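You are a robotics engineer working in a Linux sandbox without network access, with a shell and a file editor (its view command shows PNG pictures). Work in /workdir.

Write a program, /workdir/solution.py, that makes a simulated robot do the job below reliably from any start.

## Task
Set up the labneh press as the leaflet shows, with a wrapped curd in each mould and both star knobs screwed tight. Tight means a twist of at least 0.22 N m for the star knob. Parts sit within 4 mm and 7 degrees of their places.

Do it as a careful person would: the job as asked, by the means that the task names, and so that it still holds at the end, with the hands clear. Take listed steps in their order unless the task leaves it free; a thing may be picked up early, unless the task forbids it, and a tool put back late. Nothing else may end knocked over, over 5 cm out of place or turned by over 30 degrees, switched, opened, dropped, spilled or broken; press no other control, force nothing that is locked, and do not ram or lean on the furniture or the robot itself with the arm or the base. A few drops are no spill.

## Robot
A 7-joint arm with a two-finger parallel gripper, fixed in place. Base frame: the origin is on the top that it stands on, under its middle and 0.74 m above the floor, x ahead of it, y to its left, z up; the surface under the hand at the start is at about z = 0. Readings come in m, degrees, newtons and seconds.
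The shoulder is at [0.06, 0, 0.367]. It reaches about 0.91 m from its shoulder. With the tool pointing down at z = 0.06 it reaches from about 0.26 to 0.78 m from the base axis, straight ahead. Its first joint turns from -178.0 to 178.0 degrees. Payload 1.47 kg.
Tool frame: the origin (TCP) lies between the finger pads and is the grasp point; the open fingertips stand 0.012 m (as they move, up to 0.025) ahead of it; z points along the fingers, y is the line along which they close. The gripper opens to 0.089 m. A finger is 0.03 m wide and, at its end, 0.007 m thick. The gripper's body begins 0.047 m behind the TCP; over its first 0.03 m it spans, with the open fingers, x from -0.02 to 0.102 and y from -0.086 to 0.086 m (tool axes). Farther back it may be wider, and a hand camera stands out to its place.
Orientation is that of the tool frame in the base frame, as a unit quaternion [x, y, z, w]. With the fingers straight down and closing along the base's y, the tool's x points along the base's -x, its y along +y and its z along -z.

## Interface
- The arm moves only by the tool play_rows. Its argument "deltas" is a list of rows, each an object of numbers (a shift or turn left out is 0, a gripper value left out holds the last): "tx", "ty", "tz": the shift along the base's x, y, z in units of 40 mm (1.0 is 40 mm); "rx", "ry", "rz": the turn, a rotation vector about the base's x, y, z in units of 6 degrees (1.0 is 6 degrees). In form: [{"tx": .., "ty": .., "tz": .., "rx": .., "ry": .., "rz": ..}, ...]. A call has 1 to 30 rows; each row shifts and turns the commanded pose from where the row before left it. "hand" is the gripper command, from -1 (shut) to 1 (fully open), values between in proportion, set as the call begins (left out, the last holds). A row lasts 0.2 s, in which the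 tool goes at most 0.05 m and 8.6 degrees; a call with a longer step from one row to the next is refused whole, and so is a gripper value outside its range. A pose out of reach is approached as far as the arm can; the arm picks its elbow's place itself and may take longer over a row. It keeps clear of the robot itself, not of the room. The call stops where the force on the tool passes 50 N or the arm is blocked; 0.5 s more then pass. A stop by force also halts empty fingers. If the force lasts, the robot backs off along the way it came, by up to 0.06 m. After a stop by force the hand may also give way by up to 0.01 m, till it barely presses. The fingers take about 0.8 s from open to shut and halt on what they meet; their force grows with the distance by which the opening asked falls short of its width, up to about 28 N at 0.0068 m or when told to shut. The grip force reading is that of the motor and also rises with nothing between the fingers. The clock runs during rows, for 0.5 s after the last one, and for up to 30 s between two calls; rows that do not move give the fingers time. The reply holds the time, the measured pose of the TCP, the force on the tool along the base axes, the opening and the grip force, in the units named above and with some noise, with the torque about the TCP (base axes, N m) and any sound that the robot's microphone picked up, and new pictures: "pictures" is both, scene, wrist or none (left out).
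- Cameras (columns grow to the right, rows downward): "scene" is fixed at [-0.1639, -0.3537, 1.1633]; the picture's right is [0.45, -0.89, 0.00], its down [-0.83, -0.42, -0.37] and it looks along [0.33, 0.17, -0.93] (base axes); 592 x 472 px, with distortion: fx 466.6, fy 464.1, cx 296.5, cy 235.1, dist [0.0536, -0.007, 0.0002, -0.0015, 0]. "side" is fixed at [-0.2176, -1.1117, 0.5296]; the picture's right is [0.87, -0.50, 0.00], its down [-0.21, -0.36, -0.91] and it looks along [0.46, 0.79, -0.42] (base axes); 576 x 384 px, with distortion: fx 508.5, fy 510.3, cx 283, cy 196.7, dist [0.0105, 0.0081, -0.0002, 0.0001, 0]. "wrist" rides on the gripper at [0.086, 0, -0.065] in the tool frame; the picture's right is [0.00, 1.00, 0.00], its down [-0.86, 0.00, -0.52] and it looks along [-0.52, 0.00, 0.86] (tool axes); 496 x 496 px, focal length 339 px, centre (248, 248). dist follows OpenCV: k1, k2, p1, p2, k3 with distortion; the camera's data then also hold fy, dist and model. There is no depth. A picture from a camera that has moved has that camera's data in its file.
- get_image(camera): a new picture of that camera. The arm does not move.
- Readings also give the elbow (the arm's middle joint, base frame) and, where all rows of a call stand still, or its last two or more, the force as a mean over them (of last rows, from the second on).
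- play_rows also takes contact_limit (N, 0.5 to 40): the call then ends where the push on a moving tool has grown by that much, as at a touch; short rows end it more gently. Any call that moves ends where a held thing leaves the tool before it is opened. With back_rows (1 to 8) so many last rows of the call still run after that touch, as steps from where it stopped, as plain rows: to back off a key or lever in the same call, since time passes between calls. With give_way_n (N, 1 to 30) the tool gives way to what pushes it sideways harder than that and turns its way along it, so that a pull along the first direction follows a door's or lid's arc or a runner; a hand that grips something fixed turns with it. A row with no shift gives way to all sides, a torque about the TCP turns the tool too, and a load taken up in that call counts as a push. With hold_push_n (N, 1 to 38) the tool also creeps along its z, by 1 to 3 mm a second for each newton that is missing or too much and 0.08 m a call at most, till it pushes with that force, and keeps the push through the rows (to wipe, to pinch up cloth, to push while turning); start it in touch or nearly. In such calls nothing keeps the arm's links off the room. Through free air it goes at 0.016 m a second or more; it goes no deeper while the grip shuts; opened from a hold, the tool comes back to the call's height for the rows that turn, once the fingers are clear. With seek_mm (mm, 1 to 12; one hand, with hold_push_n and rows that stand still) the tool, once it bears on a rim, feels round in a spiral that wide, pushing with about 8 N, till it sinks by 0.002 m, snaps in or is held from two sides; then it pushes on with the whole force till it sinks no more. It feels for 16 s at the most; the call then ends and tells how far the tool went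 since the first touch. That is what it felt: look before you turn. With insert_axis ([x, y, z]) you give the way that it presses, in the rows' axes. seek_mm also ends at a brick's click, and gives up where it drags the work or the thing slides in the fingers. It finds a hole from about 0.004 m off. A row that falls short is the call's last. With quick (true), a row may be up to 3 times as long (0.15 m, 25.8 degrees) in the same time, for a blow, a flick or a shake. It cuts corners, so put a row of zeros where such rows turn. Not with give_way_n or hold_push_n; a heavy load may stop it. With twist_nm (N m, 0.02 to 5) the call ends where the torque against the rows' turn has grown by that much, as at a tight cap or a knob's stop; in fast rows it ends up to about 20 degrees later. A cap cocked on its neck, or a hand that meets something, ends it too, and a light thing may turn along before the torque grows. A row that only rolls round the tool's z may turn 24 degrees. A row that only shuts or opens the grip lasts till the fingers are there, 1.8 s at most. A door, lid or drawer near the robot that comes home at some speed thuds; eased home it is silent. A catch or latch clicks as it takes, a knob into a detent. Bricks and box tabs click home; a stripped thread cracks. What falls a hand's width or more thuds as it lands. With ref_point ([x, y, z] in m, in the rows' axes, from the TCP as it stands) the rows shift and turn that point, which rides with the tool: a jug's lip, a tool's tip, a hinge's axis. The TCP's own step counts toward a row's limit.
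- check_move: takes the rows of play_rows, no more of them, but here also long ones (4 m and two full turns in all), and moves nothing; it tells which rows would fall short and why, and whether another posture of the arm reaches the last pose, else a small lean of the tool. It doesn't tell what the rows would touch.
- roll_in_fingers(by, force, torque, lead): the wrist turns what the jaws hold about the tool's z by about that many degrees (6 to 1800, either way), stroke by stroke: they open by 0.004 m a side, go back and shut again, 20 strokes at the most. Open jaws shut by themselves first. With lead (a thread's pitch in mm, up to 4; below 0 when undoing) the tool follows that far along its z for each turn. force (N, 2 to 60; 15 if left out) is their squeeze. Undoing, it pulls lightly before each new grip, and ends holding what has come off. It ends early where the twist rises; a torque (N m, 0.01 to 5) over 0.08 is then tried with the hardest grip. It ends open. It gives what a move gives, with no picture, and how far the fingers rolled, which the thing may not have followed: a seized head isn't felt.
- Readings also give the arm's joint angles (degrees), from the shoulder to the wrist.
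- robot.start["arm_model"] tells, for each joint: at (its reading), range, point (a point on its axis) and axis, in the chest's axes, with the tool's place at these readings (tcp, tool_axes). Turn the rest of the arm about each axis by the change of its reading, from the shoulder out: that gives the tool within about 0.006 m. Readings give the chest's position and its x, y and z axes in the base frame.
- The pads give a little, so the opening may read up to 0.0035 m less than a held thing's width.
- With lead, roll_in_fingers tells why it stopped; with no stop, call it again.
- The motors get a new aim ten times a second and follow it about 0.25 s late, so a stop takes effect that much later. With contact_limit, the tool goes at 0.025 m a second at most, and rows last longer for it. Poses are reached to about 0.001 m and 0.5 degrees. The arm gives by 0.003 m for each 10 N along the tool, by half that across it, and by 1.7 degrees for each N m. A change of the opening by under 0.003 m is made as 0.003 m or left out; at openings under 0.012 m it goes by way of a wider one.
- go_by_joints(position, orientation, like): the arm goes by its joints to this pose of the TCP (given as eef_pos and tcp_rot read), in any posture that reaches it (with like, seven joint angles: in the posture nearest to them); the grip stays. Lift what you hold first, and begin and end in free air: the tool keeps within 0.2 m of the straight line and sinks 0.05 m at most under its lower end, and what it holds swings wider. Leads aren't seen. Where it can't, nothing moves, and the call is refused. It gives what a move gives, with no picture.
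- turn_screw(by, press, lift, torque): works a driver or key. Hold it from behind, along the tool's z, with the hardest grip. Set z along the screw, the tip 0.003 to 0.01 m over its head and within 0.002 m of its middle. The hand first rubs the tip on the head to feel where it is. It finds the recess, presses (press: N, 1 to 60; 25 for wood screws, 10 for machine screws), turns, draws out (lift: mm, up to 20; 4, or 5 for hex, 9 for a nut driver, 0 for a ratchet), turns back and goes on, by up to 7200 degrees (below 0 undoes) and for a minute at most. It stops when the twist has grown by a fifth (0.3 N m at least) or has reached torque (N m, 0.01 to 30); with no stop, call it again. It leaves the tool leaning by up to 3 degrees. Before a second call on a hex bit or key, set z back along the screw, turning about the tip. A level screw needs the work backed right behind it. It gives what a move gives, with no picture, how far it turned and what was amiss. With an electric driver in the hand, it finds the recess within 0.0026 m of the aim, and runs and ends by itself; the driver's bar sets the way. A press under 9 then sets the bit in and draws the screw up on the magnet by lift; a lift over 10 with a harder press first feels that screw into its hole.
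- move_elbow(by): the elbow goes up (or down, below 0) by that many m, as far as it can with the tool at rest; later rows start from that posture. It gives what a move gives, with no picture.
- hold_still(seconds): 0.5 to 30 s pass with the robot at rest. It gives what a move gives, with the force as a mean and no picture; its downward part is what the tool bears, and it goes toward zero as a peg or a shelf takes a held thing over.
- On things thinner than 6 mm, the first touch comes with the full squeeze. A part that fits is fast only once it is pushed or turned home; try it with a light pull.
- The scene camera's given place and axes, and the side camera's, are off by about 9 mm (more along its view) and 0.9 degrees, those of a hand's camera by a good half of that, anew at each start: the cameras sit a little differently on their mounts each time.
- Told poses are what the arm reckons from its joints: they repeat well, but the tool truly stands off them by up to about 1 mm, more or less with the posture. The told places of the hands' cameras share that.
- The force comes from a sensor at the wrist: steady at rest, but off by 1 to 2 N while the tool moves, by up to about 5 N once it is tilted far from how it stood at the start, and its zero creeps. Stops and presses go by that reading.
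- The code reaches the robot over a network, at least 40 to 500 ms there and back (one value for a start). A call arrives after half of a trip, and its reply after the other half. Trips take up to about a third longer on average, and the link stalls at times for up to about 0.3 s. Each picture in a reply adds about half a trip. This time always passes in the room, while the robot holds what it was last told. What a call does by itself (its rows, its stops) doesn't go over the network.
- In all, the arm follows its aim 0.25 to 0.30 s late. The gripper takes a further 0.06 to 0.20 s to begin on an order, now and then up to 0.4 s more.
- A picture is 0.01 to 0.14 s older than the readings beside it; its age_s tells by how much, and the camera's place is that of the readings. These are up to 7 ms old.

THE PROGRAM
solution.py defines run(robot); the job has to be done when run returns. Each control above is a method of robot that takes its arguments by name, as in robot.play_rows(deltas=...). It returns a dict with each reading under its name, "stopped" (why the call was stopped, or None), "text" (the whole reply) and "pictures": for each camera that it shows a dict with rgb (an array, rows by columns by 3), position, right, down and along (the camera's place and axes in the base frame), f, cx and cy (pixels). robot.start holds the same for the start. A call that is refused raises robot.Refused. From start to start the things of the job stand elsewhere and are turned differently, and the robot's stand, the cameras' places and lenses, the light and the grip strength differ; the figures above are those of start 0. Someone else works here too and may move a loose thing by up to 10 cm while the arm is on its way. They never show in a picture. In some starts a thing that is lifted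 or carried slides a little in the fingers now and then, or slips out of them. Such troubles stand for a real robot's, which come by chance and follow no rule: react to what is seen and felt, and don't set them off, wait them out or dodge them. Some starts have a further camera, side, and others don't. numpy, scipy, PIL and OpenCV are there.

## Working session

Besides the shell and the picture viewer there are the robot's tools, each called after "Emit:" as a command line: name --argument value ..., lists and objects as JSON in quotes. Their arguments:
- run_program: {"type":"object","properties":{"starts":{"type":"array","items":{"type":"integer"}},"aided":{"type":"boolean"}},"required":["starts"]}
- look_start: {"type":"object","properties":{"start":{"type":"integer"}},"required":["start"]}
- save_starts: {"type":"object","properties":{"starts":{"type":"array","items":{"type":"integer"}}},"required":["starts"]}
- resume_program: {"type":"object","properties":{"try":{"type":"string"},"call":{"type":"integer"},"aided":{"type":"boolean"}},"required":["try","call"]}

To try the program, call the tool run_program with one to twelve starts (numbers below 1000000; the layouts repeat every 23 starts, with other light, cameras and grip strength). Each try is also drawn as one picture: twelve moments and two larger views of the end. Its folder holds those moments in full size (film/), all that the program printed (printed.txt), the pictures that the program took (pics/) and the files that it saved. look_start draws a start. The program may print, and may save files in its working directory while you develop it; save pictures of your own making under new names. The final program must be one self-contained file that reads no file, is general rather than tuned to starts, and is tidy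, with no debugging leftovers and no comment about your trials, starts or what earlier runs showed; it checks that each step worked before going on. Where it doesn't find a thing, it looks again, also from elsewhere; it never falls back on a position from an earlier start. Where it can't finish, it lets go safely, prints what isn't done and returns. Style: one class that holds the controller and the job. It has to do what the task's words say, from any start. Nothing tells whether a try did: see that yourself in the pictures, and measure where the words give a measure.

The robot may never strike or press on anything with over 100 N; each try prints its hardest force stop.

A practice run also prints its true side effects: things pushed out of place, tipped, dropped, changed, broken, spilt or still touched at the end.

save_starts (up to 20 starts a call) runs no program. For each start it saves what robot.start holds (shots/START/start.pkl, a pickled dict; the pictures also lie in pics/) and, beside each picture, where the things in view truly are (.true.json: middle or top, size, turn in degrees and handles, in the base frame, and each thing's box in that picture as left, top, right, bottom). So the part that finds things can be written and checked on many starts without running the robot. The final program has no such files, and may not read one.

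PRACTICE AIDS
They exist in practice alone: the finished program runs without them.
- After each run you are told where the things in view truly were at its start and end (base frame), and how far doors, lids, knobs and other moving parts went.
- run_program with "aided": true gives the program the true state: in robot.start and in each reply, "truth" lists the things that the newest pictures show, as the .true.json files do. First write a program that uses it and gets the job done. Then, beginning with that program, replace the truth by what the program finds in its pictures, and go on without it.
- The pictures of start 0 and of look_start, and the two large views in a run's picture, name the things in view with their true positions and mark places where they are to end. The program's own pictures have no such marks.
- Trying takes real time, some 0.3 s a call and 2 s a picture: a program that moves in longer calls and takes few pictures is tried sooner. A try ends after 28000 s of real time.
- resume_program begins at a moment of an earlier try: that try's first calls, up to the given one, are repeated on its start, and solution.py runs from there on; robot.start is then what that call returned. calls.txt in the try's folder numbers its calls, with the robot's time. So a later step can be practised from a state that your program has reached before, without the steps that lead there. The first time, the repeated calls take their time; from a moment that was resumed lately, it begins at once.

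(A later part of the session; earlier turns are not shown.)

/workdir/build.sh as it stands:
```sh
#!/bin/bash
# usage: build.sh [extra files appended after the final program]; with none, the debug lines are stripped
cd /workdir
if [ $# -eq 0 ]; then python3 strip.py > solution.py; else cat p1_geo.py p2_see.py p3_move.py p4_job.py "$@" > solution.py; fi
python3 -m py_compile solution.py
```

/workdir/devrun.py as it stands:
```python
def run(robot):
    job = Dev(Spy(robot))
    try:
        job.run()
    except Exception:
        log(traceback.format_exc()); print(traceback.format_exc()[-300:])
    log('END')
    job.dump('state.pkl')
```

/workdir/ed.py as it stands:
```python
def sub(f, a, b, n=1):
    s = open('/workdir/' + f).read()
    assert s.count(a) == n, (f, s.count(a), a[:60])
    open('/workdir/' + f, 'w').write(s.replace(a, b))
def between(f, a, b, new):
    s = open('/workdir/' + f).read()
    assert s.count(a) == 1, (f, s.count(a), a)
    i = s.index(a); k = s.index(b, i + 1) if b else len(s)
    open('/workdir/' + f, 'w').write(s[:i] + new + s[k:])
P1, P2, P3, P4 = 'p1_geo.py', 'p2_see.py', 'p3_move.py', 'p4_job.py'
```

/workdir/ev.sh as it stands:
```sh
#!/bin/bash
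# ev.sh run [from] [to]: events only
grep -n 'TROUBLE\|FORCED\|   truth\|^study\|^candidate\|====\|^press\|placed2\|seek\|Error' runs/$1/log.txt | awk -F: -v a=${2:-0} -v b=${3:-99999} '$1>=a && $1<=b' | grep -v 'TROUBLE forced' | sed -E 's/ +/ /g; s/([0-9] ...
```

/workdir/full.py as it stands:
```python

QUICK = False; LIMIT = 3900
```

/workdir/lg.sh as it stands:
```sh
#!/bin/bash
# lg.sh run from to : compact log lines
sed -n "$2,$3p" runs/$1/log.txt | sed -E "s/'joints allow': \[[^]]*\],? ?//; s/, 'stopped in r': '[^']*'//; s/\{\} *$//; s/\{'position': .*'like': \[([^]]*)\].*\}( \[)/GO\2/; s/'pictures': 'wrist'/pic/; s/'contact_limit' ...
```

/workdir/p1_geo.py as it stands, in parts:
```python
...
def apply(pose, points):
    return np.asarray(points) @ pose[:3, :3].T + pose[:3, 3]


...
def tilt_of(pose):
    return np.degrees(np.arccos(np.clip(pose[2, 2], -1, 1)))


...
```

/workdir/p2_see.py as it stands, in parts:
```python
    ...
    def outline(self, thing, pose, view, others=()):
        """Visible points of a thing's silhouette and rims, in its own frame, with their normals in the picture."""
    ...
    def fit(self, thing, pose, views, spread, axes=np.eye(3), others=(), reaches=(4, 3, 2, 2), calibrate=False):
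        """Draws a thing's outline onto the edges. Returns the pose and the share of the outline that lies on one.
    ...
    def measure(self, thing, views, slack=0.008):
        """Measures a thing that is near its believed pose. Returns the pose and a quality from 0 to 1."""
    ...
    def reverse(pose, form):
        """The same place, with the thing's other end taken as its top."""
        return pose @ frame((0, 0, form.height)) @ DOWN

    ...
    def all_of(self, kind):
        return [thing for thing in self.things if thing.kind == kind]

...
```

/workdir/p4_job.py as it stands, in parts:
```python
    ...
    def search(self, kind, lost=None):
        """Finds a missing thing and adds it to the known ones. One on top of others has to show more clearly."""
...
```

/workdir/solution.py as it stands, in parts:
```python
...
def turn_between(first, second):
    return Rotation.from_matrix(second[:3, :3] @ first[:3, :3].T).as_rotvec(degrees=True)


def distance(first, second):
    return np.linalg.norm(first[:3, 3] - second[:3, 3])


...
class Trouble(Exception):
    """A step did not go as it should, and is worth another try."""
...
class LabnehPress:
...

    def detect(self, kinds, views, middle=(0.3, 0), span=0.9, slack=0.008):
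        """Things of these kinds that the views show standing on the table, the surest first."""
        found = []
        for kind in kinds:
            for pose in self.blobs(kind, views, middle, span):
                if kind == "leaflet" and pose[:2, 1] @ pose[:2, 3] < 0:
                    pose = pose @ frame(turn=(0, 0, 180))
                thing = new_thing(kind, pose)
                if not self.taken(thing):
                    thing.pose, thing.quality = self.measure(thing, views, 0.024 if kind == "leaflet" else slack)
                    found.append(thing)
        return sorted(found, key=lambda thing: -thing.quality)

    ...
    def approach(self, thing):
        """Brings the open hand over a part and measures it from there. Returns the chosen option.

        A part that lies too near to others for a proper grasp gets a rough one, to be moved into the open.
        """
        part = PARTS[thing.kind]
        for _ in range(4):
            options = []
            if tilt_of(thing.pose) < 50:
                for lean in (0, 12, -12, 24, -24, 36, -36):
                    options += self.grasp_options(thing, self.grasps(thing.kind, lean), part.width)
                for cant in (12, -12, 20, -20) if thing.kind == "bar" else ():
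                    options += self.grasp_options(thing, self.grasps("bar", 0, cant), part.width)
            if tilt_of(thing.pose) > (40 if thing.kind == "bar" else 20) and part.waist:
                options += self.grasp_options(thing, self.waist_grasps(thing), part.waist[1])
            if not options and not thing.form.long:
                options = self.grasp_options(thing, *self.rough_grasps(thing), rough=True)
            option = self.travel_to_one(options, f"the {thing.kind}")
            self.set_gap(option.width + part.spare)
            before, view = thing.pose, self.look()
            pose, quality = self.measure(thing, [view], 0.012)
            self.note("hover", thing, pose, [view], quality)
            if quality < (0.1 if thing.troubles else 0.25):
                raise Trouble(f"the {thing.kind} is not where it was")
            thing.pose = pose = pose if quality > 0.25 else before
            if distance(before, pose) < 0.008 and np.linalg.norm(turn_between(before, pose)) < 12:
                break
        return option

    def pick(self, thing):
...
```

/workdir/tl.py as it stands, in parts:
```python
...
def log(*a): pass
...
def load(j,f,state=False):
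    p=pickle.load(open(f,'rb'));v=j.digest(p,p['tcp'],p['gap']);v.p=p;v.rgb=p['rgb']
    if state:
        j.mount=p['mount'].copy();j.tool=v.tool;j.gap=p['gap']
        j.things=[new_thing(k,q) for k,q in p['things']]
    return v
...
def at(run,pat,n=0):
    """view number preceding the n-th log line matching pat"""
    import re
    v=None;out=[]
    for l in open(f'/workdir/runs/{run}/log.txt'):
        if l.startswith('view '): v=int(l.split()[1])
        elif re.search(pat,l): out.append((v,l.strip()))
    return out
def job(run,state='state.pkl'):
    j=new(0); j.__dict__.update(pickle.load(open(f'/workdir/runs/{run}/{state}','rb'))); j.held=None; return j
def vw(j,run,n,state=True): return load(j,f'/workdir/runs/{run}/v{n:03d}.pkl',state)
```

Emit:
run_program --starts '[162,177,178,163]' --aided true

```text
start 162: the program ran to its end; ended at 1337 s after 560 calls; force stops 0; side effects: press mould0 is still touched; picture: runs/035_start162/film.png
truly, at the start (base frame, m): press base middle [0.187, -0.199, 0.072], turned -96.0 degrees; whey tray middle [0.214, 0.09, 0.01], turned -93.0 degrees; press bar middle [0.302, 0.269, 0.009], turned -91.0 degrees; cheese mould middle [0.201, 0.423, 0.028], turned -165.0 degrees; wrapped curd middle [0.336, -0.022, 0.02], turned -67.0 degrees; wooden plunger middle [0.309, 0.079, 0.017], turned -163.0 degrees; thrust collar middle [0.3, -0.178, 0.005], turned 166.0 degrees; cheese mould middle [0.401, 0.145, 0.028], turned -26.0 degrees; wrapped curd middle [0.333, -0.44, 0.026], turned -129.0 degrees; wooden plunger middle [0.454, -0.004, 0.017], turned -169.0 degrees; thrust collar middle [0.389, -0.132, 0.005], turned -56.0 degrees; star knob middle [0.22, -0.552, 0.011], turned 32.0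 degrees; star knob middle [0.091, -0.461, 0.011], turned -10.0 degrees; press leaflet middle [0.565, 0.362, 0.133], turned -92.0 degrees
truly, at the end (base frame, m): press base middle [0.187, -0.199, 0.072], turned -96.0 degrees; whey tray middle [0.188, -0.199, 0.034], turned -96.0 degrees; press bar middle [0.302, 0.269, 0.009], turned -91.0 degrees; cheese mould middle [0.195, 0.334, 0.073], turned 7.0 degrees; wrapped curd middle [0.5, -0.234, 0.02], turned -162.0 degrees; wooden plunger middle [0.309, 0.079, 0.017], turned -163.0 degrees; thrust collar middle [0.3, -0.178, 0.005], turned 166.0 degrees; cheese mould middle [0.401, 0.145, 0.028], turned -26.0 degrees; wrapped curd middle [0.333, -0.44, 0.026], turned -129.0 degrees; wooden plunger middle [0.454, -0.004, 0.017], turned -169.0 degrees; thrust collar middle [0.389, -0.132, 0.005], turned -56.0 degrees; star knob middle [0.22, -0.552, 0.011], turned 32.0 degrees; star knob middle [0.091, -0.461, 0.011], turned -10.0 degrees; press leaflet middle [0.565, 0.362, 0.133], turned -92.0 degrees
elf.robot.play_rows(deltas=rows, **options))
                     ~~~~~~~~~~~~~~~~~~~~^^^^^^^^^^^^^^^^^^^^^^^^
  File "solution.py", line 1628, in g
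    if time.time() - T0 > LIMIT: raise RuntimeError('time cap')
                                 ^^^^^^^^^^^^^^^^^^^^^^^^^^^^^^
RuntimeError: time cap

start 177: the program ran to its end; ended at 1063 s after 522 calls; force stops 0; side effects: none; picture: runs/035_start177/film.png
truly, at the start (base frame, m): press base middle [0.107, -0.191, 0.072], turned 2.0 degrees; whey tray middle [0.263, -0.009, 0.01], turned 179.0 degrees; press bar middle [0.309, 0.263, 0.009], turned -90.0 degrees; cheese mould middle [0.22, 0.506, 0.028], turned 167.0 degrees; wrapped curd middle [0.358, -0.469, 0.02], turned 44.0 degrees; wooden plunger middle [0.477, -0.083, 0.017], turned 51.0 degrees; thrust collar middle [0.382, -0.169, 0.005], turned 56.0 degrees; cheese mould middle [0.093, 0.262, 0.028], turned -95.0 degrees; wrapped curd middle [0.239, -0.307, 0.02], turned -16.0 degrees; wooden plunger middle [0.389, 0.134, 0.017], turned 142.0 degrees; thrust collar middle [0.241, -0.41, 0.005], turned -19.0 degrees; star knob middle [0.454, -0.194, 0.011], turned 37.0 degrees; star knob middle [0.499, -0.324, 0.011], turned -95.0 degrees; press leaflet middle [0.569, 0.364, 0.133], turned -92.0 degrees; slate board middle [0.35, -0.315, 0.004], turned -90.0 degrees
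truly, at the end (base frame, m): press base middle [0.107, -0.191, 0.072], turned 2.0 degrees; whey tray middle [0.106, -0.192, 0.034], turned -178.0 degrees; press bar middle [0.309, 0.263, 0.009], turned -90.0 degrees; cheese mould middle [0.22, 0.506, 0.028], turned 167.0 degrees; wrapped curd middle [0.144, -0.339, 0.02], turned 49.0 degrees; wooden plunger middle [0.477, -0.083, 0.017], turned 51.0 degrees; thrust collar middle [0.382, -0.169, 0.005], turned 56.0 degrees; cheese mould middle [0.17, 0.384, 0.028], turned -53.0 degrees; wrapped curd middle [0.076, -0.449, 0.02], turned -140.0 degrees; wooden plunger middle [0.389, 0.134, 0.017], turned 142.0 degrees; thrust collar middle [0.241, -0.41, 0.005], turned -19.0 degrees; star knob middle [0.454, -0.194, 0.011], turned 37.0 degrees; star knob middle [0.499, -0.324, 0.011], turned -95.0 degrees; slate board middle [0.35, -0.315, 0.004], turned -90.0 degrees

start 178: the program ran to its end; ended at 1208 s after 559 calls; force stops 0; side effects: press mould0 on the floor; picture: runs/035_start178/film.png
truly, at the start (base frame, m): press base middle [0.123, -0.283, 0.072], turned 97.0 degrees; whey tray middle [0.203, 0.108, 0.01], turned -82.0 degrees; press bar middle [0.323, 0.183, 0.009], turned -87.0 degrees; cheese mould middle [0.137, 0.257, 0.028], turned -75.0 degrees; wrapped curd middle [0.454, -0.478, 0.02], turned -178.0 degrees; wooden plunger middle [0.37, 0.006, 0.017], turned -82.0 degrees; thrust collar middle [0.237, -0.502, 0.005], turned 72.0 degrees; cheese mould middle [0.456, -0.079, 0.028], turned 91.0 degrees; wrapped curd middle [0.407, -0.216, 0.02], turned 81.0 degrees; wooden plunger middle [0.394, 0.203, 0.017], turned -104.0 degrees; thrust collar middle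 [0.272, -0.234, 0.005], turned 123.0 degrees; star knob middle [0.28, -0.6, 0.011], turned -133.0 degrees; star knob middle [0.161, -0.574, 0.011], turned -164.0 degrees; press leaflet middle [0.579, 0.212, 0.133], turned -90.0 degrees; slate board middle [0.35, -0.415, 0.004], turned -90.0 degrees
truly, at the end (base frame, m): press base middle [0.123, -0.283, 0.072], turned 97.0 degrees; whey tray middle [0.123, -0.283, 0.034], turned 97.0 degrees; press bar middle [0.323, 0.183, 0.009], turned -87.0 degrees; cheese mould middle [0.537, -0.81, -0.711], turned 137.0 degrees; wrapped curd middle [0.545, -0.257, 0.02], turned 170.0 degrees; wooden plunger middle [0.37, 0.006, 0.017], turned -82.0 degrees; thrust collar middle [0.237, -0.502, 0.005], turned 72.0 degrees; cheese mould middle [0.456, -0.079, 0.028], turned 91.0 degrees; wrapped curd middle [0.407, -0.216, 0.02], turned 81.0 degrees; wooden plunger middle [0.394, 0.203, 0.017], turned -104.0 degrees; thrust collar middle [0.272, -0.234, 0.005], turned 123.0 degrees; star knob middle [0.28, -0.6, 0.011], turned -133.0 degrees; star knob middle [0.161, -0.574, 0.011], turned -164.0 degrees; slate board middle [0.35, -0.415, 0.004], turned -90.0 degrees
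elf.robot.play_rows(deltas=rows, **options))
                     ~~~~~~~~~~~~~~~~~~~~^^^^^^^^^^^^^^^^^^^^^^^^
  File "solution.py", line 1628, in g
    if time.time() - T0 > LIMIT: raise RuntimeError('time cap')
                                 ^^^^^^^^^^^^^^^^^^^^^^^^^^^^^^
RuntimeError: time cap

start 163: the program ran to its end; ended at 1136 s after 539 calls; force stops 0; side effects: none; picture: runs/035_start163/film.png
truly, at the start (base frame, m): press base middle [0.126, -0.252, 0.072], turned -43.0 degrees; whey tray middle [0.444, -0.229, 0.01], turned 172.0 degrees; press bar middle [0.35, 0.325, 0.009], turned 64.0 degrees; cheese mould middle [0.157, 0.265, 0.028], turned -116.0 degrees; wrapped curd middle [0.289, -0.533, 0.02], turned -95.0 degrees; wooden plunger middle [0.317, -0.013, 0.017], turned 165.0 degrees; thrust collar middle [0.182, -0.456, 0.005], turned -60.0 degrees; cheese mould middle [0.411, -0.081, 0.028], turned -36.0 degrees; wrapped curd middle [0.433, -0.514, 0.02], turned -179.0 degrees; wooden plunger middle [0.401, 0.102, 0.017], turned -55.0 degrees; thrust collar middle [0.425, -0.401, 0.005], turned -83.0 degrees; star knob middle [0.435, -0.62, 0.011], turned -114.0 degrees; star knob middle [0.256, -0.455, 0.011], turned -152.0 degrees; press leaflet middle [0.559, 0.27, 0.133], turned -91.0 degrees
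truly, at the end (base frame, m): press base middle [0.126, -0.252, 0.072], turned -43.0 degrees; whey tray middle [0.126, -0.252, 0.034], turned 137.0 degrees; press bar middle [0.35, 0.325, 0.009], turned 64.0 degrees; cheese mould middle [0.157, 0.265, 0.028], turned -116.0 degrees; wrapped curd middle [0.502, -0.233, 0.02], turned -34.0 degrees; wooden plunger middle [0.317, -0.013, 0.017], turned 165.0 degrees; thrust collar middle [0.182, -0.456, 0.005], turned -60.0 degrees; cheese mould middle [0.445, -0.11, 0.028], turned -86.0 degrees; wrapped curd middle [0.081, -0.549, 0.02], turned -112.0 degrees; wooden plunger middle [0.401, 0.102, 0.017], turned -55.0 degrees; thrust collar middle [0.425, -0.401, 0.005], turned -83.0 degrees; star knob middle [0.435, -0.62, 0.011], turned -114.0 degrees; star knob middle [0.256, -0.455, 0.011], turned -152.0 degrees; slate board middle [0.35, -0.415, 0.004], turned -90.0 degrees
```

```bash
cd /workdir; for r in 162 177 178 163; do echo "--- $r"; ./ev.sh 035_start$r | cut -c1-130; done
```

```text
--- 162
55:==== install tray
106:study tray [ 0.187 -0.199 0.022 ] yaw 83.2 tilt 0.0 q 0.70 err [-0.3 -0.5 -2. ] T 0
107:==== topple curd
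127:==== held straight after 0 fails t 228.6
128:FORCED topple
150:study curd [ 0.401 -0.081 0.024] yaw -28.4 tilt 89.5 q 0.78 err [ 0. -0.2 0.4] T 90
206:study curd [ 0.036 -0.330 0. ] yaw -103.1 tilt 0.0 q 0.86 err [ 0.5 -0.1 0. ] T 0
245:==== held straight after 0 fails t 491.8
246:FORCED topple
271:study curd [ 0.168 -0.395 0.024] yaw 126.0 tilt 89.5 q 0.83 err [-0.1 -0.3 0.3] T 90
308:study curd [ 0.037 -0.328 0. ] yaw 50.7 tilt 0.0 q 0.83 err [ 0.2 -0.5 0. ] T 0
328:==== held straight after 0 fails t 646.5
329:FORCED topple
351:study curd [ 0.171 -0.395 0.024] yaw -174.9 tilt 89.9 q 0.85 err [ 0.2 -0.3 0.2] T 90
389:study curd [ 0.037 -0.328 0. ] yaw 165.8 tilt 0.0 q 0.84 err [ 0.4 -0.6 0. ] T 0
428:==== held straight after 0 fails t 856.8
438:==== topple mould
460:==== held straight after 0 fails t 909.8
461:FORCED topple
482:study mould [0.175 0.353 0.029 ] yaw -145.4 tilt 89.7 q 0.99 err [0.3 0.8 0.1] T 90
518:study mould [0.184 0.304 0.056 ] yaw -161.6 tilt 180.0 q 0.95 err [-0.2 0.4 0. ] T 180
555:study mould [0.192 0.262 0.029 ] yaw -6.7 tilt 90.0 q 0.88 err [-0.2 0.3 -0. ] T 90
592:study mould [0.195 0.334 0.056 ] yaw 14.0 tilt 180.0 q 0.98 
626:study mould [0.194 0.265 0.029] yaw 166.4 tilt 90.1 q 0.95 err [0.4 0.3 0.1] T 90
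663:study mould [0.195 0.333 0.056 ] yaw 76.0 tilt 180.0 q 0.95 err [-0. 0.6 0. ] T 180
691: s.fetch(thing); log('==== held straight after' fails 'fails t' s.reply['clock']); break
707: if time.time() - T0 > LIMIT: raise RuntimeError('time cap')
709:RuntimeError: time cap
--- 177
57:==== install tray
111:study tray [ 0.106 -0.192 0.022] yaw 1.3 tilt 0.0 q 0.73 err [ 0.1 -0.3 -1.2] T 0
112:==== topple curd
132:==== held straight after 0 fails t 219.4
133:FORCED topple
155:study curd [ 0.102 -0.376 0.024] yaw 127.1 tilt 89.4 q 0.83 err [-0.2 -0.2 0.3] T 90
200:study curd [ 0.109 -0.356 0. ] yaw 127.4 tilt 0.0 q 0.82 err [-0.1 0.1 0. ] T 0
217:==== held straight after 0 fails t 358.6
218:FORCED topple
227:TROUBLE the curd has slipped from the fingers
228: truth [([0.358 -0.469 0.02] 0) ([0.114 -0.348 0.02] 0)] tool [ 0.107 -0.362 0.090]
243:press base [ 0.106 -0.191 0. ] yaw 1.4 tilt 0.0 q 0.76 err [-0.2 -0.5 0.5] T 0
254:candidate curd [ 0.113 -0.348 -0. ] yaw -0.0 tilt 0.0 q 0.79 err [-0.1 -0.2 -0. ] T 0
264:study curd [ 0.113 -0.348 0. ] yaw -0.0 tilt 0.0 q 0.85 err [-0.1 0. 0. ] T 0
310:==== held straight after 0 fails t 527.4
311:FORCED topple
332:study curd [ 0.094 -0.383 0.024] yaw 124.1 tilt 89.4 q 0.84 err [-0.1 -0.3 0.4] T 90
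376:study curd [ 0.114 -0.386 0. ] yaw -51.3 tilt 0.0 q 0.85 err [-0.5 -0.4 0. ] T 0
393:==== held straight after 0 fails t 669.6
403:==== topple mould
425:==== held straight after 0 fails t 719.0
426:FORCED topple
447:study mould [0.161 0.309 0.029 ] yaw -162.0 tilt 89.9 q 0.84 err [-0.2 0.4 0. ] T 90
484:study mould [0.184 0.305 0. ] yaw 17.8 tilt 0.0 q 0.86 err [ 0.1 -0.1 0. ] T 0
502:==== held straight after 0 fails t 855.4
512:==== topple curd
535:==== held straight after 0 fails t 904.0
536:FORCED topple
560:study curd [ 0.169 -0.393 0.024] yaw -159.4 tilt 89.9 q 0.76 err [ 0.3 -0.3 0.2] T 90
602:study curd [ 0.140 -0.320 0. ] yaw -158.8 tilt 0.0 q 0.77 err [-0.2 0.3 0. ] T 0
620:==== held straight after 0 fails t 1045.0
--- 178
57:==== install tray
108:study tray [ 0.122 -0.282 0.022] yaw -83.2 tilt 0.0 q 0.72 err [-0.4 0.4 -1.9] T 0
109:==== topple curd
126:==== held straight after 0 fails t 218.8
127:FORCED topple
151:study curd [-0.002 -0.404 0.024] yaw 158.3 tilt 89.7 q 0.83 err [-0.3 0.2 0.3] T 90
194:study curd [0.194 0.333 0. ] yaw 14.1 tilt 0.0 q 0.78 err [ 0.1 -0.8 0. ] T 0
217:==== held straight after 0 fails t 380.8
218:FORCED topple
245:study curd [-0.000 -0.410 0.024] yaw -17.6 tilt 89.5 q 0.83 err [-0.4 -0.2 0.3] T 90
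283:study curd [ 0.251 -0.304 0. ] yaw 28.1 tilt 0.0 q 0.81 err [-0. 0.1 0. ] T 0
300:==== held straight after 0 fails t 535.5
301:FORCED topple
327:study curd [-0.000 -0.411 0.024] yaw 174.3 tilt 88.9 q 0.86 err [-0.8 0.4 0.5] T 90
364:study curd [ 0.249 -0.304 0. ] yaw -53.3 tilt 0.0 q 0.80 err [-0.1 -0.3 0. ] T 0
381:==== held straight after 0 fails t 687.0
391:==== topple mould
412:==== held straight after 0 fails t 733.4
413:FORCED topple
434:study mould [0.173 0.301 0.029 ] yaw 126.8 tilt 89.8 q 0.90 err [0.6 0.1 0.1] T 90
458:TROUBLE the mould has slipped from the fingers
459: truth [([0.02 0.388 0.029] 90) ([0.456 -0.079 0.028] 0)] tool [0.205 0.330 0.081]
509:candidate mould [0.383 0.046 0.083] yaw -122.3 tilt 85.5 q 0.00 err [-96.5 140.3 57.8] T 0
523:candidate mould [0.435 0.190 0.102] yaw 165.5 tilt 161.7 q 0.01 err [-29.2 270.8 48.2] T 0
533:candidate mould [ 0.417 -0.045 0.052] yaw -127.9 tilt 56.0 q 0.01 err [-53.3 51.8 40.2] T 0
551:candidate mould [ 0.123 -0.328 0.051] yaw -129.2 tilt 88.2 q 0.35 err [-325.6 -276.8 24.5] T 0
561:study mould [ 0.128 -0.361 0.055 ] yaw -128.7 tilt 90.3 q 0.56 err [-330.7 -254.4 26.8] T 0
575:TROUBLE the mould is not in the fingers
576: truth [([0.537 -0.81 -0.711] 90) ([0.456 -0.079 0.028] 0)] tool [ 0.123 -0.328 0.076]
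589:press base [ 0.123 -0.282 0. ] yaw 97.1 tilt 0.0 q 0.81 err [0.6 0.1 0.5] T 0
591:candidate mould [ 0.133 -0.360 0.055 ] yaw -128.7 tilt 90.3 q 1.00 err [-325.4 -253.6 26.8] T 0
605:study mould [ 0.137 -0.357 0.056] yaw -127.9 tilt 92.6 q 0.49 err [-322.3 -251.1 27.6] T 0
617:candidate mould [ 0.371 -0.227 -0. ] yaw -0.0 tilt 0.0 q 0.10 err [ -84.9 -148.6 -0. ] T 0
631:study mould [ 0.375 -0.223 0.011] yaw -0.1 tilt 23.1 q 0.03 err [ -73.2 -152.1 9. ] T 0
702: if time.time() - T0 > LIMIT: raise RuntimeError('time cap')
704:RuntimeError: time cap
--- 163
56:==== install tray
99:study tray [ 0.125 -0.251 0.022] yaw 137.2 tilt 0.0 q 0.67 err [-0.6 0.3 -1.8] T 0
100:==== topple curd
119:TROUBLE the curd is not in the fingers
120: truth [([0.289 -0.533 0.02] 0) ([0.371 -0.554 0.02] 0)] tool [ 0.432 -0.514 0.047]
133:candidate curd [ 0.369 -0.554 -0. ] yaw -0.0 tilt 0.0 q 0.69 err [-1.3 -0.1 -0. ] T 0
143:study curd [ 0.369 -0.553 0. ] yaw 0.2 tilt 0.0 q 0.78 err [-1.2 0.1 0. ] T 0
161:==== held straight after 1 fails t 255.7
162:FORCED topple
187:study curd [ 0.043 -0.406 0.024] yaw 172.4 tilt 88.6 q 0.75 err [-0.5 0.7 0.6] T 90
224:study curd [ 0.031 -0.387 0. ] yaw -179.7 tilt 0.0 q 0.78 err [-0.1 0.6 0. ] T 0
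243:==== held straight after 0 fails t 392.2
244:FORCED topple
268:study curd [ 0.048 -0.413 0.024] yaw 23.3 tilt 88.7 q 0.79 err [0.2 1.1 0.6] T 90
305:study curd [ 0.032 -0.387 0. ] yaw 33.9 tilt 0.0 q 0.78 err [-0.6 0.2 0. ] T 0
325:==== held straight after 0 fails t 529.1
326:FORCED topple
350:study curd [ 0.027 -0.378 0.017] yaw -94.7 tilt 52.3 q 0.78 err [-0. 0.4 0.8] T 51
390:study curd [ 0.032 -0.387 0. ] yaw 85.7 tilt 0.0 q 0.74 err [-0. 0.5 0. ] T 0
409:==== held straight after 0 fails t 664.0
421:==== topple mould
441:==== held straight after 0 fails t 710.0
442:FORCED topple
464:study mould [ 0.422 -0.139 0.029 ] yaw 146.5 tilt 89.3 q 0.93 err [ 0.2 -0.6 0.3] T 90
515:study mould [ 0.392 -0.134 0. ] yaw -33.2 tilt 0.0 q 0.87 err [-1.2 0.2 0. ] T 0
533:==== held straight after 0 fails t 884.9
543:==== topple curd
560:==== held straight after 0 fails t 920.4
561:FORCED topple
583:study curd [ 0.365 -0.178 0.024] yaw -179.4 tilt 89.5 q 0.86 err [-0.5 0.1 0.3] T 90
644:study curd [ 0.035 -0.358 0. ] yaw -179.5 tilt 0.0 q 0.84 err [0. 0.7 0. ] T 0
664:==== held straight after 0 fails t 1116.3
```

```bash
cd /workdir && ./lg.sh 035_start178 434 460 190; echo; ./lg.sh 035_start162 478 520 190; ls runs/035_start162 | grep -i 'study_mould\|held_mould\|hover_mould'
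```

```text
study mould [0.1736 0.3018 0.029 ] yaw 126.8 tilt 89.8 q 0.90 err [0.6 0.1 0.1] true tilt 90 yaw 121.0
 #353 t785 play14 [0.1838 0.2401 0.2706] F [0.8 0.0 -0.2] g 0.0704 0.1 q [114 -55 -47 156 -38 72 34] 
 #354 t786 go_b0 GO [0.1854 0.2352 0.2965] F [1.0 -0.1 -0.1] g 0.0704 0.1 q [86 -45 -21 157 -17 65 15] 
 #355 t788 go_b0 GO [0.1846 0.2422 0.2795] F [1.1 0.0 0.1] g 0.0704 0.1 q [61 -38 1 158 1 60 -1] 
 #356 t789 play2 [0.1845 0.2422 0.2794] F [0.9 -0.2 0.0] g 0.0704 0.0 q [62 -38 1 158 1 60 -1] 
 #358 t792 play14 [0.2348 0.3379 0.0902] F [1.1 0.1 0.0] g 0.0704 0.1 q [56 32 -1 117 16 65 13] 
 #359 t793 play1 {hand 0.75} [0.2348 0.3379 0.0902] F [1.1 0.2 0.0] g 0.0775 0.2 q [56 32 -1 117 16 65 13] 
 #360 t794 play1 {pic} [0.2348 0.3379 0.0902] F [1.1 0.0 0.0] g 0.0775 0.0 q [56 32 -1 117 16 65 13] 
view 73
hover mould [0.1747 0.3026 0.029 ] yaw 126.8 tilt 89.8 q 0.70 err [1.8 1. 0.1] true tilt 90 yaw 121.0
 #361 t796 play4 [0.2334 0.3378 0.086] F [1.0 0.2 -0.1] g 0.0775 0.1 q [57 32 -1 117 16 64 13] 
 #362 t800 play15 {cl: 6} [0.2058 0.3208 0.0418] F [1.2 0.2 0.3] g 0.0775 0.0 q [58 36 -1 122 19 56 11] 
 #363 t801 play1 {hand -1.0} [0.2058 0.3209 0.0418] F [1.0 0.4 0.3] g 0.0568 23.8 q [58 36 -1 122 19 56 11] 
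 #364 t802 play1 {pic} [0.2058 0.3209 0.0418] F [1.1 0.2 0.4] g 0.0568 24.3 q [58 36 -1 122 19 56 11] 
view 74
held mould [0.1747 0.3028 0.028 ] yaw 126.8 tilt 89.2 q 0.86 err [1.8 1. 0.4] true tilt 90 yaw 121.0
 bias [ 0.55 -0.12 0.8 ] [ 0. 0.77 -0.02]
 #365 t805 play12 {cl: 8.4} [0.2056 0.3208 0.0867] F [1.0 -0.1 -0.4] g 0.0568 23.8 q [58 29 -1 124 18 61 13] 
 #366 t806 play1 {pic} [0.2056 0.3208 0.0867] F [1.1 0.1 -0.5] g 0.0568 23.7 q [58 29 -1 124 18 61 13] 
view 75
 supports 0.56 0.99 0.99
held mould [0.1742 0.3024 0.0738] yaw 126.9 tilt 90.2 q 0.99 err [1.3 0.6 0.7] true tilt 90 yaw 121.0
 slide [-0.36 0.03 0.28] [ 0. -0.29 -0.04]
 #368 t812 play28 [0.2053 0.3305 0.0814] F [1.2 0.3 0.0] g 0.0 4.6 q [43 38 14 114 11 70 -65] {'stopped': 'stopped in row 14: the held thing left the tool; the commanded pose is'}
TROUBLE the mould has slipped from the fingers
 truth [([0.02 0.388 0.029] 90) ([0.456 -0.079 0.028] 0)] tool [0.2053 0.3305 0.0814]
 #370 t814 play4 [0.2055 0.3303 0.0814] F [1.3 0.1 -0.2] g 0.0 19.3 q [42 38 14 114 11 70 -65] 

view 68
 #405 t953 play23 [0.1489 0.3389 0.187] F [0.8 -0.1 0.5] g 0.0703 0.1 q [131 -15 -58 152 -21 38 -46] 
 #406 t954 play1 {pic} [0.1489 0.3389 0.187] F [0.9 -0.2 0.6] g 0.0703 0.0 q [131 -15 -58 152 -21 38 -46] 
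view 69
study mould [0.1753 0.3539 0.029 ] yaw -145.4 tilt 89.7 q 0.99 err [0.3 0.8 0.1] true tilt 90 yaw 14.0
 #408 t968 play14 [0.1655 0.2484 0.2701] F [0.4 0.0 0.1] g 0.0703 0.2 q [98 -44 -30 159 -23 62 19] 
 #409 t970 go_b0 GO [0.1664 0.251 0.2791] F [0.6 -0.1 0.5] g 0.0703 0.1 q [66 -38 2 158 1 60 -1] 
 #410 t971 play2 [0.1663 0.2505 0.2794] F [0.6 0.0 0.3] g 0.0703 0.1 q [66 -38 1 158 1 60 0] 
 #412 t978 play27 [0.188 0.3012 0.0991] F [0.8 -0.2 0.4] g 0.0703 0.0 q [62 6 10 157 95 9 54] 
 #413 t979 play1 {hand 0.75} [0.188 0.3012 0.0991] F [0.8 -0.1 0.5] g 0.0772 0.1 q [62 6 10 157 95 9 54] 
 #414 t980 play1 {pic} [0.188 0.3012 0.0991] F [0.6 -0.2 0.3] g 0.0772 0.2 q [62 6 10 157 95 9 54] 
view 70
hover mould [0.1751 0.3533 0.029 ] yaw -145.4 tilt 89.7 q 0.74 err [0.1 0.1 0.1] true tilt 90 yaw 14.0
 #415 t982 play4 [0.1882 0.3034 0.095] F [0.7 0.2 0.4] g 0.0772 0.1 q [62 8 10 156 95 9 54] 
 #416 t986 play15 {cl: 6} [0.1831 0.3208 0.0435] F [0.7 0.0 0.1] g 0.0772 0.1 q [69 22 3 146 119 11 30] 
 #417 t987 play1 {hand -1.0} [0.1833 0.3206 0.0437] F [0.5 0.2 0.5] g 0.0568 27.9 q [70 22 3 146 120 11 28] 
 #418 t988 play1 {pic} [0.1833 0.3206 0.0437] F [0.8 0.1 0.4] g 0.0568 27.3 q [70 22 3 146 120 11 28] 
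view 71
held mould [0.175 0.3535 0.0286] yaw -145.3 tilt 89.8 q 0.68 err [-0.1 0.3 -0.3] true tilt 90 yaw 14.0
 bias [-0.26 -0.03 0.73] [-0. -0.2 0.05]
 #419 t992 play13 {cl: 8.4} [0.1834 0.3205 0.0878] F [0.6 0.1 0.0] g 0.0568 28.4 q [65 12 9 153 100 8 51] 
 #420 t993 play1 {pic} [0.1834 0.3205 0.0878] F [0.6 0.0 0.1] g 0.0568 27.6 q [65 12 9 153 100 8 51] 
view 72
 supports 0.69 0.69 0.69
held mould [0.1753 0.353 0.0732] yaw -145.4 tilt 89.6 q 0.69 err [ 0.2 -0.2 0.4] true tilt 90 yaw 14.0
 slide [-0.04 -0.11 0.04] [ 0. -0. 0.12]
 #422 t999 play16 [0.1789 0.3194 0.0741] F [0.1 -0.8 -0.2] g 0.0568 27.8 q [106 61 -26 93 -3 95 154] 
 #423 t1003 play20 {cl: 4} [0.1809 0.3188 0.0344] F [0.3 -0.5 1.2] g 0.0568 27.6 q [105 67 -25 89 -2 93 155] {'stopped': 'stopped in row 16: the force on the tool changed by as much as was a
 #424 t1004 play1 {hand 0.57} [0.1802 0.3195 0.0342] F [0.3 -0.9 0.3] g 0.07 0.1 q [104 67 -24 89 -1 93 155] 
 #425 t1006 play7 [0.1808 0.3198 0.0944] F [-0.1 -1.1 0.3] g 0.07 0.0 q [106 58 -27 94 -4 97 154] 
 #427 t1013 play28 [0.175 0.2871 0.1567] F [0.4 -0.2 0.4] g 0.07 0.1 q [94 -12 -23 163 -37 29 76] 
 #428 t1017 play13 [0.1719 0.2741 0.1822] F [0.7 0.0 0.5] g 0.07 0.2 q [77 -22 -33 171 -113 0 88] 
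 #429 t1018 play1 {pic} [0.1719 0.2741 0.1822] F [0.8 -0.1 0.6] g 0.07 0.1 q [77 -22 -33 171 -113 0 88] 
view 73
 #431 t1023 play18 [0.2309 0.3037 0.1798] F [0.4 -0.2 0.4] g 0.07 0.0 q [100 -10 -41 153 -11 35 70] 
 #432 t1024 play1 {pic} [0.2309 0.3036 0.1797] F [0.6 -0.2 0.3] g 0.07 0.1 q [100 -10 -41 153 -11 35 70] 
view 74
 #434 t1030 play24 [0.1485 0.3382 0.1793] F [0.3 0.2 0.6] g 0.07 0.1 q [127 -12 -54 152 -17 36 -50] 
 #435 t1031 play1 {pic} [0.1486 0.3382 0.1793] F [0.3 0.2 0.6] g 0.07 0.1 q [127 -12 -54 152 -17 36 -50] 
view 75
study mould [0.1848 0.3044 0.056 ] yaw -161.6 tilt 180.0 q 0.95 err [-0.2 0.4 0. ] true tilt 180 yaw -19.0
 #437 t1040 play13 [0.1404 0.2584 0.2704] F [0.6 0.1 0.8] g 0.07 0.1 q [100 -42 -27 159 -20 61 17] 
 #438 t1042 go_b0 GO [0.1405 0.2601 0.2792] F [0.8 -0.1 0.9] g 0.07 0.0 q [71 -38 2 158 1 60 -1] 
o064_hover_mould.jpg
o065_held_mould.jpg
o066_held_mould.jpg
o069_study_mould.jpg
o070_hover_mould.jpg
o071_held_mould.jpg
o072_held_mould.jpg
o075_study_mould.jpg
o076_hover_mould.jpg
o077_held_mould.jpg
o078_held_mould.jpg
o081_study_mould.jpg
o082_hover_mould.jpg
o083_held_mould.jpg
o084_held_mould.jpg
o087_study_mould.jpg
o088_hover_mould.jpg
o089_held_mould.jpg
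o090_held_mould.jpg
o093_study_mould.jpg
o094_hover_mould.jpg
o095_held_mould.jpg
o096_held_mould.jpg
o099_study_mould.jpg
o100_hover_mould.jpg
o101_held_mould.jpg
```

```bash
cd /workdir && cat tl.py | head -60; cd runs/035_start162; python3 -c "
import pickle,cv2,numpy as np
ims=[pickle.load(open(f'v{n:03d}.pkl','rb'))['rgb'][...,::-1] for n in (67,68,69,70,79,80,81,82)]
cv2.imwrite('/tmp/m.png',cv2.resize(np.vstack([np.hstack(ims[:4]),np.hstack(ims[4:])]),None,fx=.8,fy=.8))"
```

```text
import sys,time,pickle,glob
from truth import things
src=open('/workdir/p1_geo.py').read()+open('/workdir/p2_see.py').read()+open('/workdir/p3_move.py').read()+open('/workdir/p4_job.py').read()
exec(src)
from mont import mont
np.set_printoptions(precision=4,suppress=True,linewidth=150)
def log(*a): pass
def new(start=0):
    j=LabnehPress(SimpleNamespace(start=pickle.load(open(f'/workdir/shots/{start}/start.pkl','rb'))));j.note=lambda *a,**k:None;return j
def load(j,f,state=False):
    p=pickle.load(open(f,'rb'));v=j.digest(p,p['tcp'],p['gap']);v.p=p;v.rgb=p['rgb']
    if state:
        j.mount=p['mount'].copy();j.tool=v.tool;j.gap=p['gap']
        j.things=[new_thing(k,q) for k,q in p['things']]
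    return v
def T(kind,pose): return new_thing(kind,pose)
def draw(j,v,items,scale=2,crop=None):
    im=cv2.resize(np.ascontiguousarray(v.rgb[...,::-1]),None,fx=scale,fy=scale,interpolation=cv2.INTER_CUBIC);P=[]
    for it in items:
        pts=it if isinstance(it,np.ndarray) else apply(it.pose,j.outline(it,it.pose,v)[0])
        px=(j.project(v,pts)+.5)*scale-.5;P.append(px)
        for x,y in px: cv2.circle(im,(int(round(x)),int(round(y))),1 if scale>1.5 else 0,(0,255,0),-1)
    if crop and len(np.concatenate(P)):
        c=np.concatenate(P).mean(0).astype(int).clip(crop//2,496*scale-crop//2).astype(int);im=im[c[1]-crop//2:c[1]+crop//2,c[0]-crop//2:c[0]+crop//2]
    return im
PAL=np.array([[0,0,0],[40,70,120],[90,90,90],[230,230,230],[0,200,255],[0,0,255]],np.uint8)
import __main__
for _k in ('LabnehPress','SimpleNamespace'): setattr(__main__,_k,globals()[_k])
def at(run,pat,n=0):
    """view number preceding the n-th log line matching pat"""
    import re
    v=None;out=[]
    for l in open(f'/workdir/runs/{run}/log.txt'):
        if l.startswith('view '): v=int(l.split()[1])
        elif re.search(pat,l): out.append((v,l.strip()))
    return out
def job(run,state='state.pkl'):
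    j=new(0); j.__dict__.update(pickle.load(open(f'/workdir/runs/{run}/{state}','rb'))); j.held=None; return j
def vw(j,run,n,state=True): return load(j,f'/workdir/runs/{run}/v{n:03d}.pkl',state)
```

View /tmp/m.png

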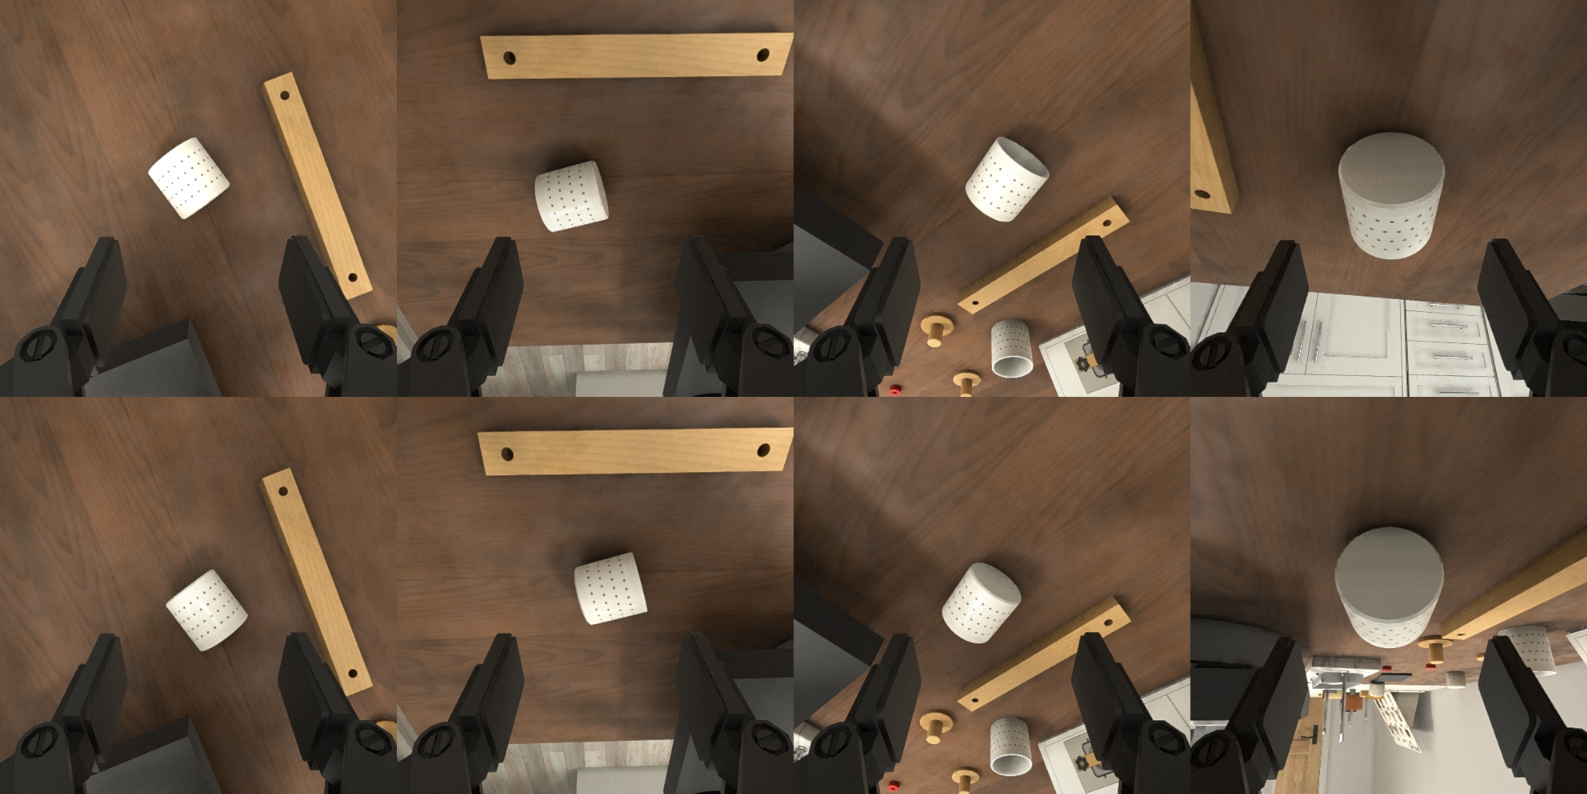

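```bash
cd /workdir && cat > /tmp/t1.py <<'EOF'
from tl import *
import re,os
for run in sorted(os.listdir('runs')):
    if not os.path.exists(f'runs/{run}/log.txt') or int(run[:3])<28 or not os.path.exists(f'runs/{run}/state.pkl'): continue
    hits=[(n,l) for n,l in at(run,r'^hover mould') if 50<float(re.search(r' tilt ([\d.]+)',l).group(1))]
    if not hits: continue
    j=job(run)
    for n,l in hits:
        v=vw(j,run,n); c=np.array([float(x) for x in re.search(r'\[([^]]*)\]',l).group(1).split()])
        th=min(j.all_of('mould'),key=lambda t:np.linalg.norm(t.pose[:3,3]-c))
        pose,q=j.measure(th,[v],0.012); out=[]
        for p in (pose,j.reverse(pose,th.form)):
            s=j.fit(th,p,[v],(0.002,0.002,0.002,3,3,3))[1]; m=len(j.outline(th,p,v)[0]); out+=[round(s,2),m,round(s*m**.5,1)]
        eye=(v.tool@j.mount)[:3,3]-apply(pose,(0,0,.028)); 
        nxt=[x for k,x in at(run,r'^study mould') if k>n][:1]
        print(run,n,round(tilt_of(pose)),'face',round(eye@pose[:3,2]/np.linalg.norm(eye),2),out,'next',nxt[0][-24:] if nxt else '')
EOF
PYTHONPATH=. python3 /tmp/t1.py
```

```text
Traceback (most recent call last):
  File "/tmp/t1.py", line 1, in <module>
    from tl import *
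  File "/workdir/tl.py", line 4, in <module>
    exec(src)
    ~~~~^^^^^
  File "<string>", line 12, in <module>
ModuleNotFoundError: No module named 'cv2'
```

```bash
cd /workdir && PYTHONPATH=.:$PYTHONPATH python3 /tmp/t1.py
```

```text
028_start56 38 77 face 0.88 [np.float64(0.23), 293, np.float64(4.0), np.float64(0.19), 163, np.float64(2.5)] next ] true tilt 96 yaw 108.0
028_start56 43 88 face 0.79 [np.float64(0.24), 271, np.float64(3.9), np.float64(0.24), 158, np.float64(3.0)] next ] true tilt 96 yaw 108.0
028_start56 44 88 face 0.74 [np.float64(0.28), 298, np.float64(4.8), np.float64(0.24), 176, np.float64(3.2)] next ] true tilt 96 yaw 108.0
028_start56 45 88 face 0.73 [np.float64(0.25), 299, np.float64(4.3), np.float64(0.24), 177, np.float64(3.2)] next ] true tilt 96 yaw 108.0
028_start56 46 88 face 0.56 [np.float64(0.29), 275, np.float64(4.8), np.float64(0.34), 174, np.float64(4.5)] next ] true tilt 96 yaw 108.0
028_start56 54 90 face 0.74 [np.float64(0.27), 280, np.float64(4.5), np.float64(0.31), 166, np.float64(4.0)] next ] true tilt 96 yaw 113.0
028_start56 55 90 face 0.74 [np.float64(0.28), 283, np.float64(4.7), np.float64(0.22), 168, np.float64(2.8)] next ] true tilt 96 yaw 113.0
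028_start56 56 90 face 0.74 [np.float64(0.22), 281, np.float64(3.8), np.float64(0.2), 167, np.float64(2.6)] next ] true tilt 96 yaw 113.0
028_start56 61 61 face 0.97 [np.float64(0.29), 305, np.float64(5.1), np.float64(0.34), 159, np.float64(4.3)] next ] true tilt 96 yaw 113.0
028_start56 62 61 face 0.9 [np.float64(0.38), 289, np.float64(6.4), np.float64(0.32), 159, np.float64(4.0)] next ] true tilt 96 yaw 113.0
028_start56 63 61 face 0.97 [np.float64(0.37), 304, np.float64(6.5), np.float64(0.31), 159, np.float64(3.9)] next ] true tilt 96 yaw 113.0
028_start56 67 94 face 0.7 [np.float64(0.33), 285, np.float64(5.6), np.float64(0.32), 172, np.float64(4.2)] next ] true tilt 95 yaw 110.0
028_start56 77 93 face -0.56 [np.float64(0.4), 176, np.float64(5.4), np.float64(0.33), 279, np.float64(5.6)] next ] true tilt 95 yaw 110.0
028_start56 82 90 face 0.73 [np.float64(0.3), 284, np.float64(5.0), np.float64(0.25), 169, np.float64(3.3)] next 
028_start56 83 90 face 0.74 [np.float64(0.2), 285, np.float64(3.4), np.float64(0.17), 169, np.float64(2.2)] next 
028_start58 59 97 face 0.41 [np.float64(0.26), 258, np.float64(4.2), np.float64(0.32), 169, np.float64(4.2)] next ] true tilt 67 yaw 133.0
028_start58 64 85 face 0.77 [np.float64(0.32), 288, np.float64(5.4), np.float64(0.44), 168, np.float64(5.7)] next ] true tilt 65 yaw 132.0
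028_start58 69 85 face 0.77 [np.float64(0.37), 287, np.float64(6.2), np.float64(0.38), 168, np.float64(5.0)] next  true tilt 90 yaw -145.0
028_start58 75 89 face 0.88 [np.float64(0.74), 296, np.float64(12.7), np.float64(1.0), 164, np.float64(12.8)] next -155.0 tilt 179.8 q 0.97
028_start58 81 180 face -0.49 [np.float64(0.9), 171, np.float64(11.8), np.float64(0.84), 266, np.float64(13.6)] next  true tilt 90 yaw -120.0
028_start58 87 90 face 0.87 [np.float64(0.89), 292, np.float64(15.3), np.float64(0.99), 163, np.float64(12.7)] next ] true tilt 0 yaw -162.0
028_start61 36 90 face 0.88 [np.float64(0.9), 290, np.float64(15.3), np.float64(0.99), 161, np.float64(12.6)] next  ] true tilt 0 yaw 125.0
031_start70 59 90 face 0.78 [np.float64(0.92), 276, np.float64(15.3), np.float64(0.94), 161, np.float64(11.9)] next . ] true tilt 0 yaw 68.0
034_start171 37 180 face -0.37 [np.float64(0.94), 172, np.float64(12.3), np.float64(0.95), 261, np.float64(15.3)] next ] true tilt 90 yaw -60.0
034_start171 43 90 face 0.8 [np.float64(0.76), 291, np.float64(12.9), np.float64(1.0), 168, np.float64(13.0)] next  true tilt 180 yaw 142.0
034_start171 49 180 face -0.37 [np.float64(0.97), 172, np.float64(12.7), np.float64(0.96), 261, np.float64(15.5)] next ] true tilt 90 yaw -61.0
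034_start171 55 90 face 0.81 [np.float64(0.96), 290, np.float64(16.4), np.float64(1.0), 167, np.float64(12.9)] next  ] true tilt 0 yaw -49.0
035_start162 70 90 face 0.78 [np.float64(0.71), 269, np.float64(11.6), np.float64(0.99), 157, np.float64(12.4)] next  true tilt 180 yaw -19.0
035_start162 76 180 face -0.4 [np.float64(0.94), 161, np.float64(12.0), np.float64(0.92), 245, np.float64(14.4)] next  true tilt 90 yaw -165.0
035_start162 82 90 face 0.91 [np.float64(0.71), 275, np.float64(11.7), np.float64(0.98), 150, np.float64(12.0)] next w 14.0 tilt 180.0 q 0.98
035_start162 88 180 face -0.41 [np.float64(0.96), 160, np.float64(12.1), np.float64(0.95), 244, np.float64(14.9)] next  true tilt 90 yaw -165.0
035_start162 94 90 face 0.91 [np.float64(0.73), 274, np.float64(12.1), np.float64(1.0), 149, np.float64(12.2)] next  ] true tilt 180 yaw 7.0
035_start162 100 180 face -0.41 [np.float64(0.96), 160, np.float64(12.1), np.float64(0.94), 244, np.float64(14.7)] next 
035_start163 84 89 face 0.93 [np.float64(0.98), 267, np.float64(16.1), np.float64(1.0), 144, np.float64(12.0)] next  ] true tilt 0 yaw -89.0
035_start177 73 90 face 0.92 [np.float64(0.92), 294, np.float64(15.7), np.float64(1.0), 159, np.float64(12.6)] next  ] true tilt 0 yaw -66.0
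035_start178 73 90 face 0.93 [np.float64(0.92), 278, np.float64(15.3), np.float64(1.0), 150, np.float64(12.2)] next .8] true tilt 0 yaw 91.0
035_start178 103 90 face -0.29 [np.float64(0.55), 159, np.float64(6.9), np.float64(0.54), 238, np.float64(8.4)] next .6] true tilt 0 yaw 91.0
```

```bash
cd /workdir && cat > /tmp/e3.py <<'EOF'
from ed import *
sub(P4, '''            thing.pose = pose = pose if quality > 0.25 else before
            if distance(before, pose) < 0.008 and np.linalg.norm(turn_between(before, pose)) < 12:
                break
        return option
''', '''            if quality > 0.25:
                thing.pose = self.open_end(thing, pose, view) if thing.kind == "mould" else pose
            if distance(before, thing.pose) < 0.008 and np.linalg.norm(turn_between(before, thing.pose)) < 12:
                return option
        raise Trouble(f"the {thing.kind} does not lie still")
''')
sub(P2, '''    def detect(self, kinds''', '''    def open_end(self, mould, pose, view):
        """A mould's pose, reversed if it lies on its side and a near view lacks the rim of its open end."""
        other = self.reverse(pose, mould.form)
        rimmed, plain = (self.fit(mould, one, [view], (0.002, 0.002, 0.002, 3, 3, 3))[1] for one in (pose, other))
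        return other if 50 < tilt_of(pose) < 130 and rimmed < 0.83 * plain else pose

    def detect(self, kinds''')
EOF
PYTHONPATH=.:$PYTHONPATH python3 /tmp/e3.py; echo "QUICK = False; LIMIT = 4600" > full.py; ./build.sh && awk 'length>120' solution.py; python3 -m pyflakes solution.py 2>&1 | head; ./build.sh full.py dev.py devrun.py
```

```text
python3.13: No module named pyflakes
```

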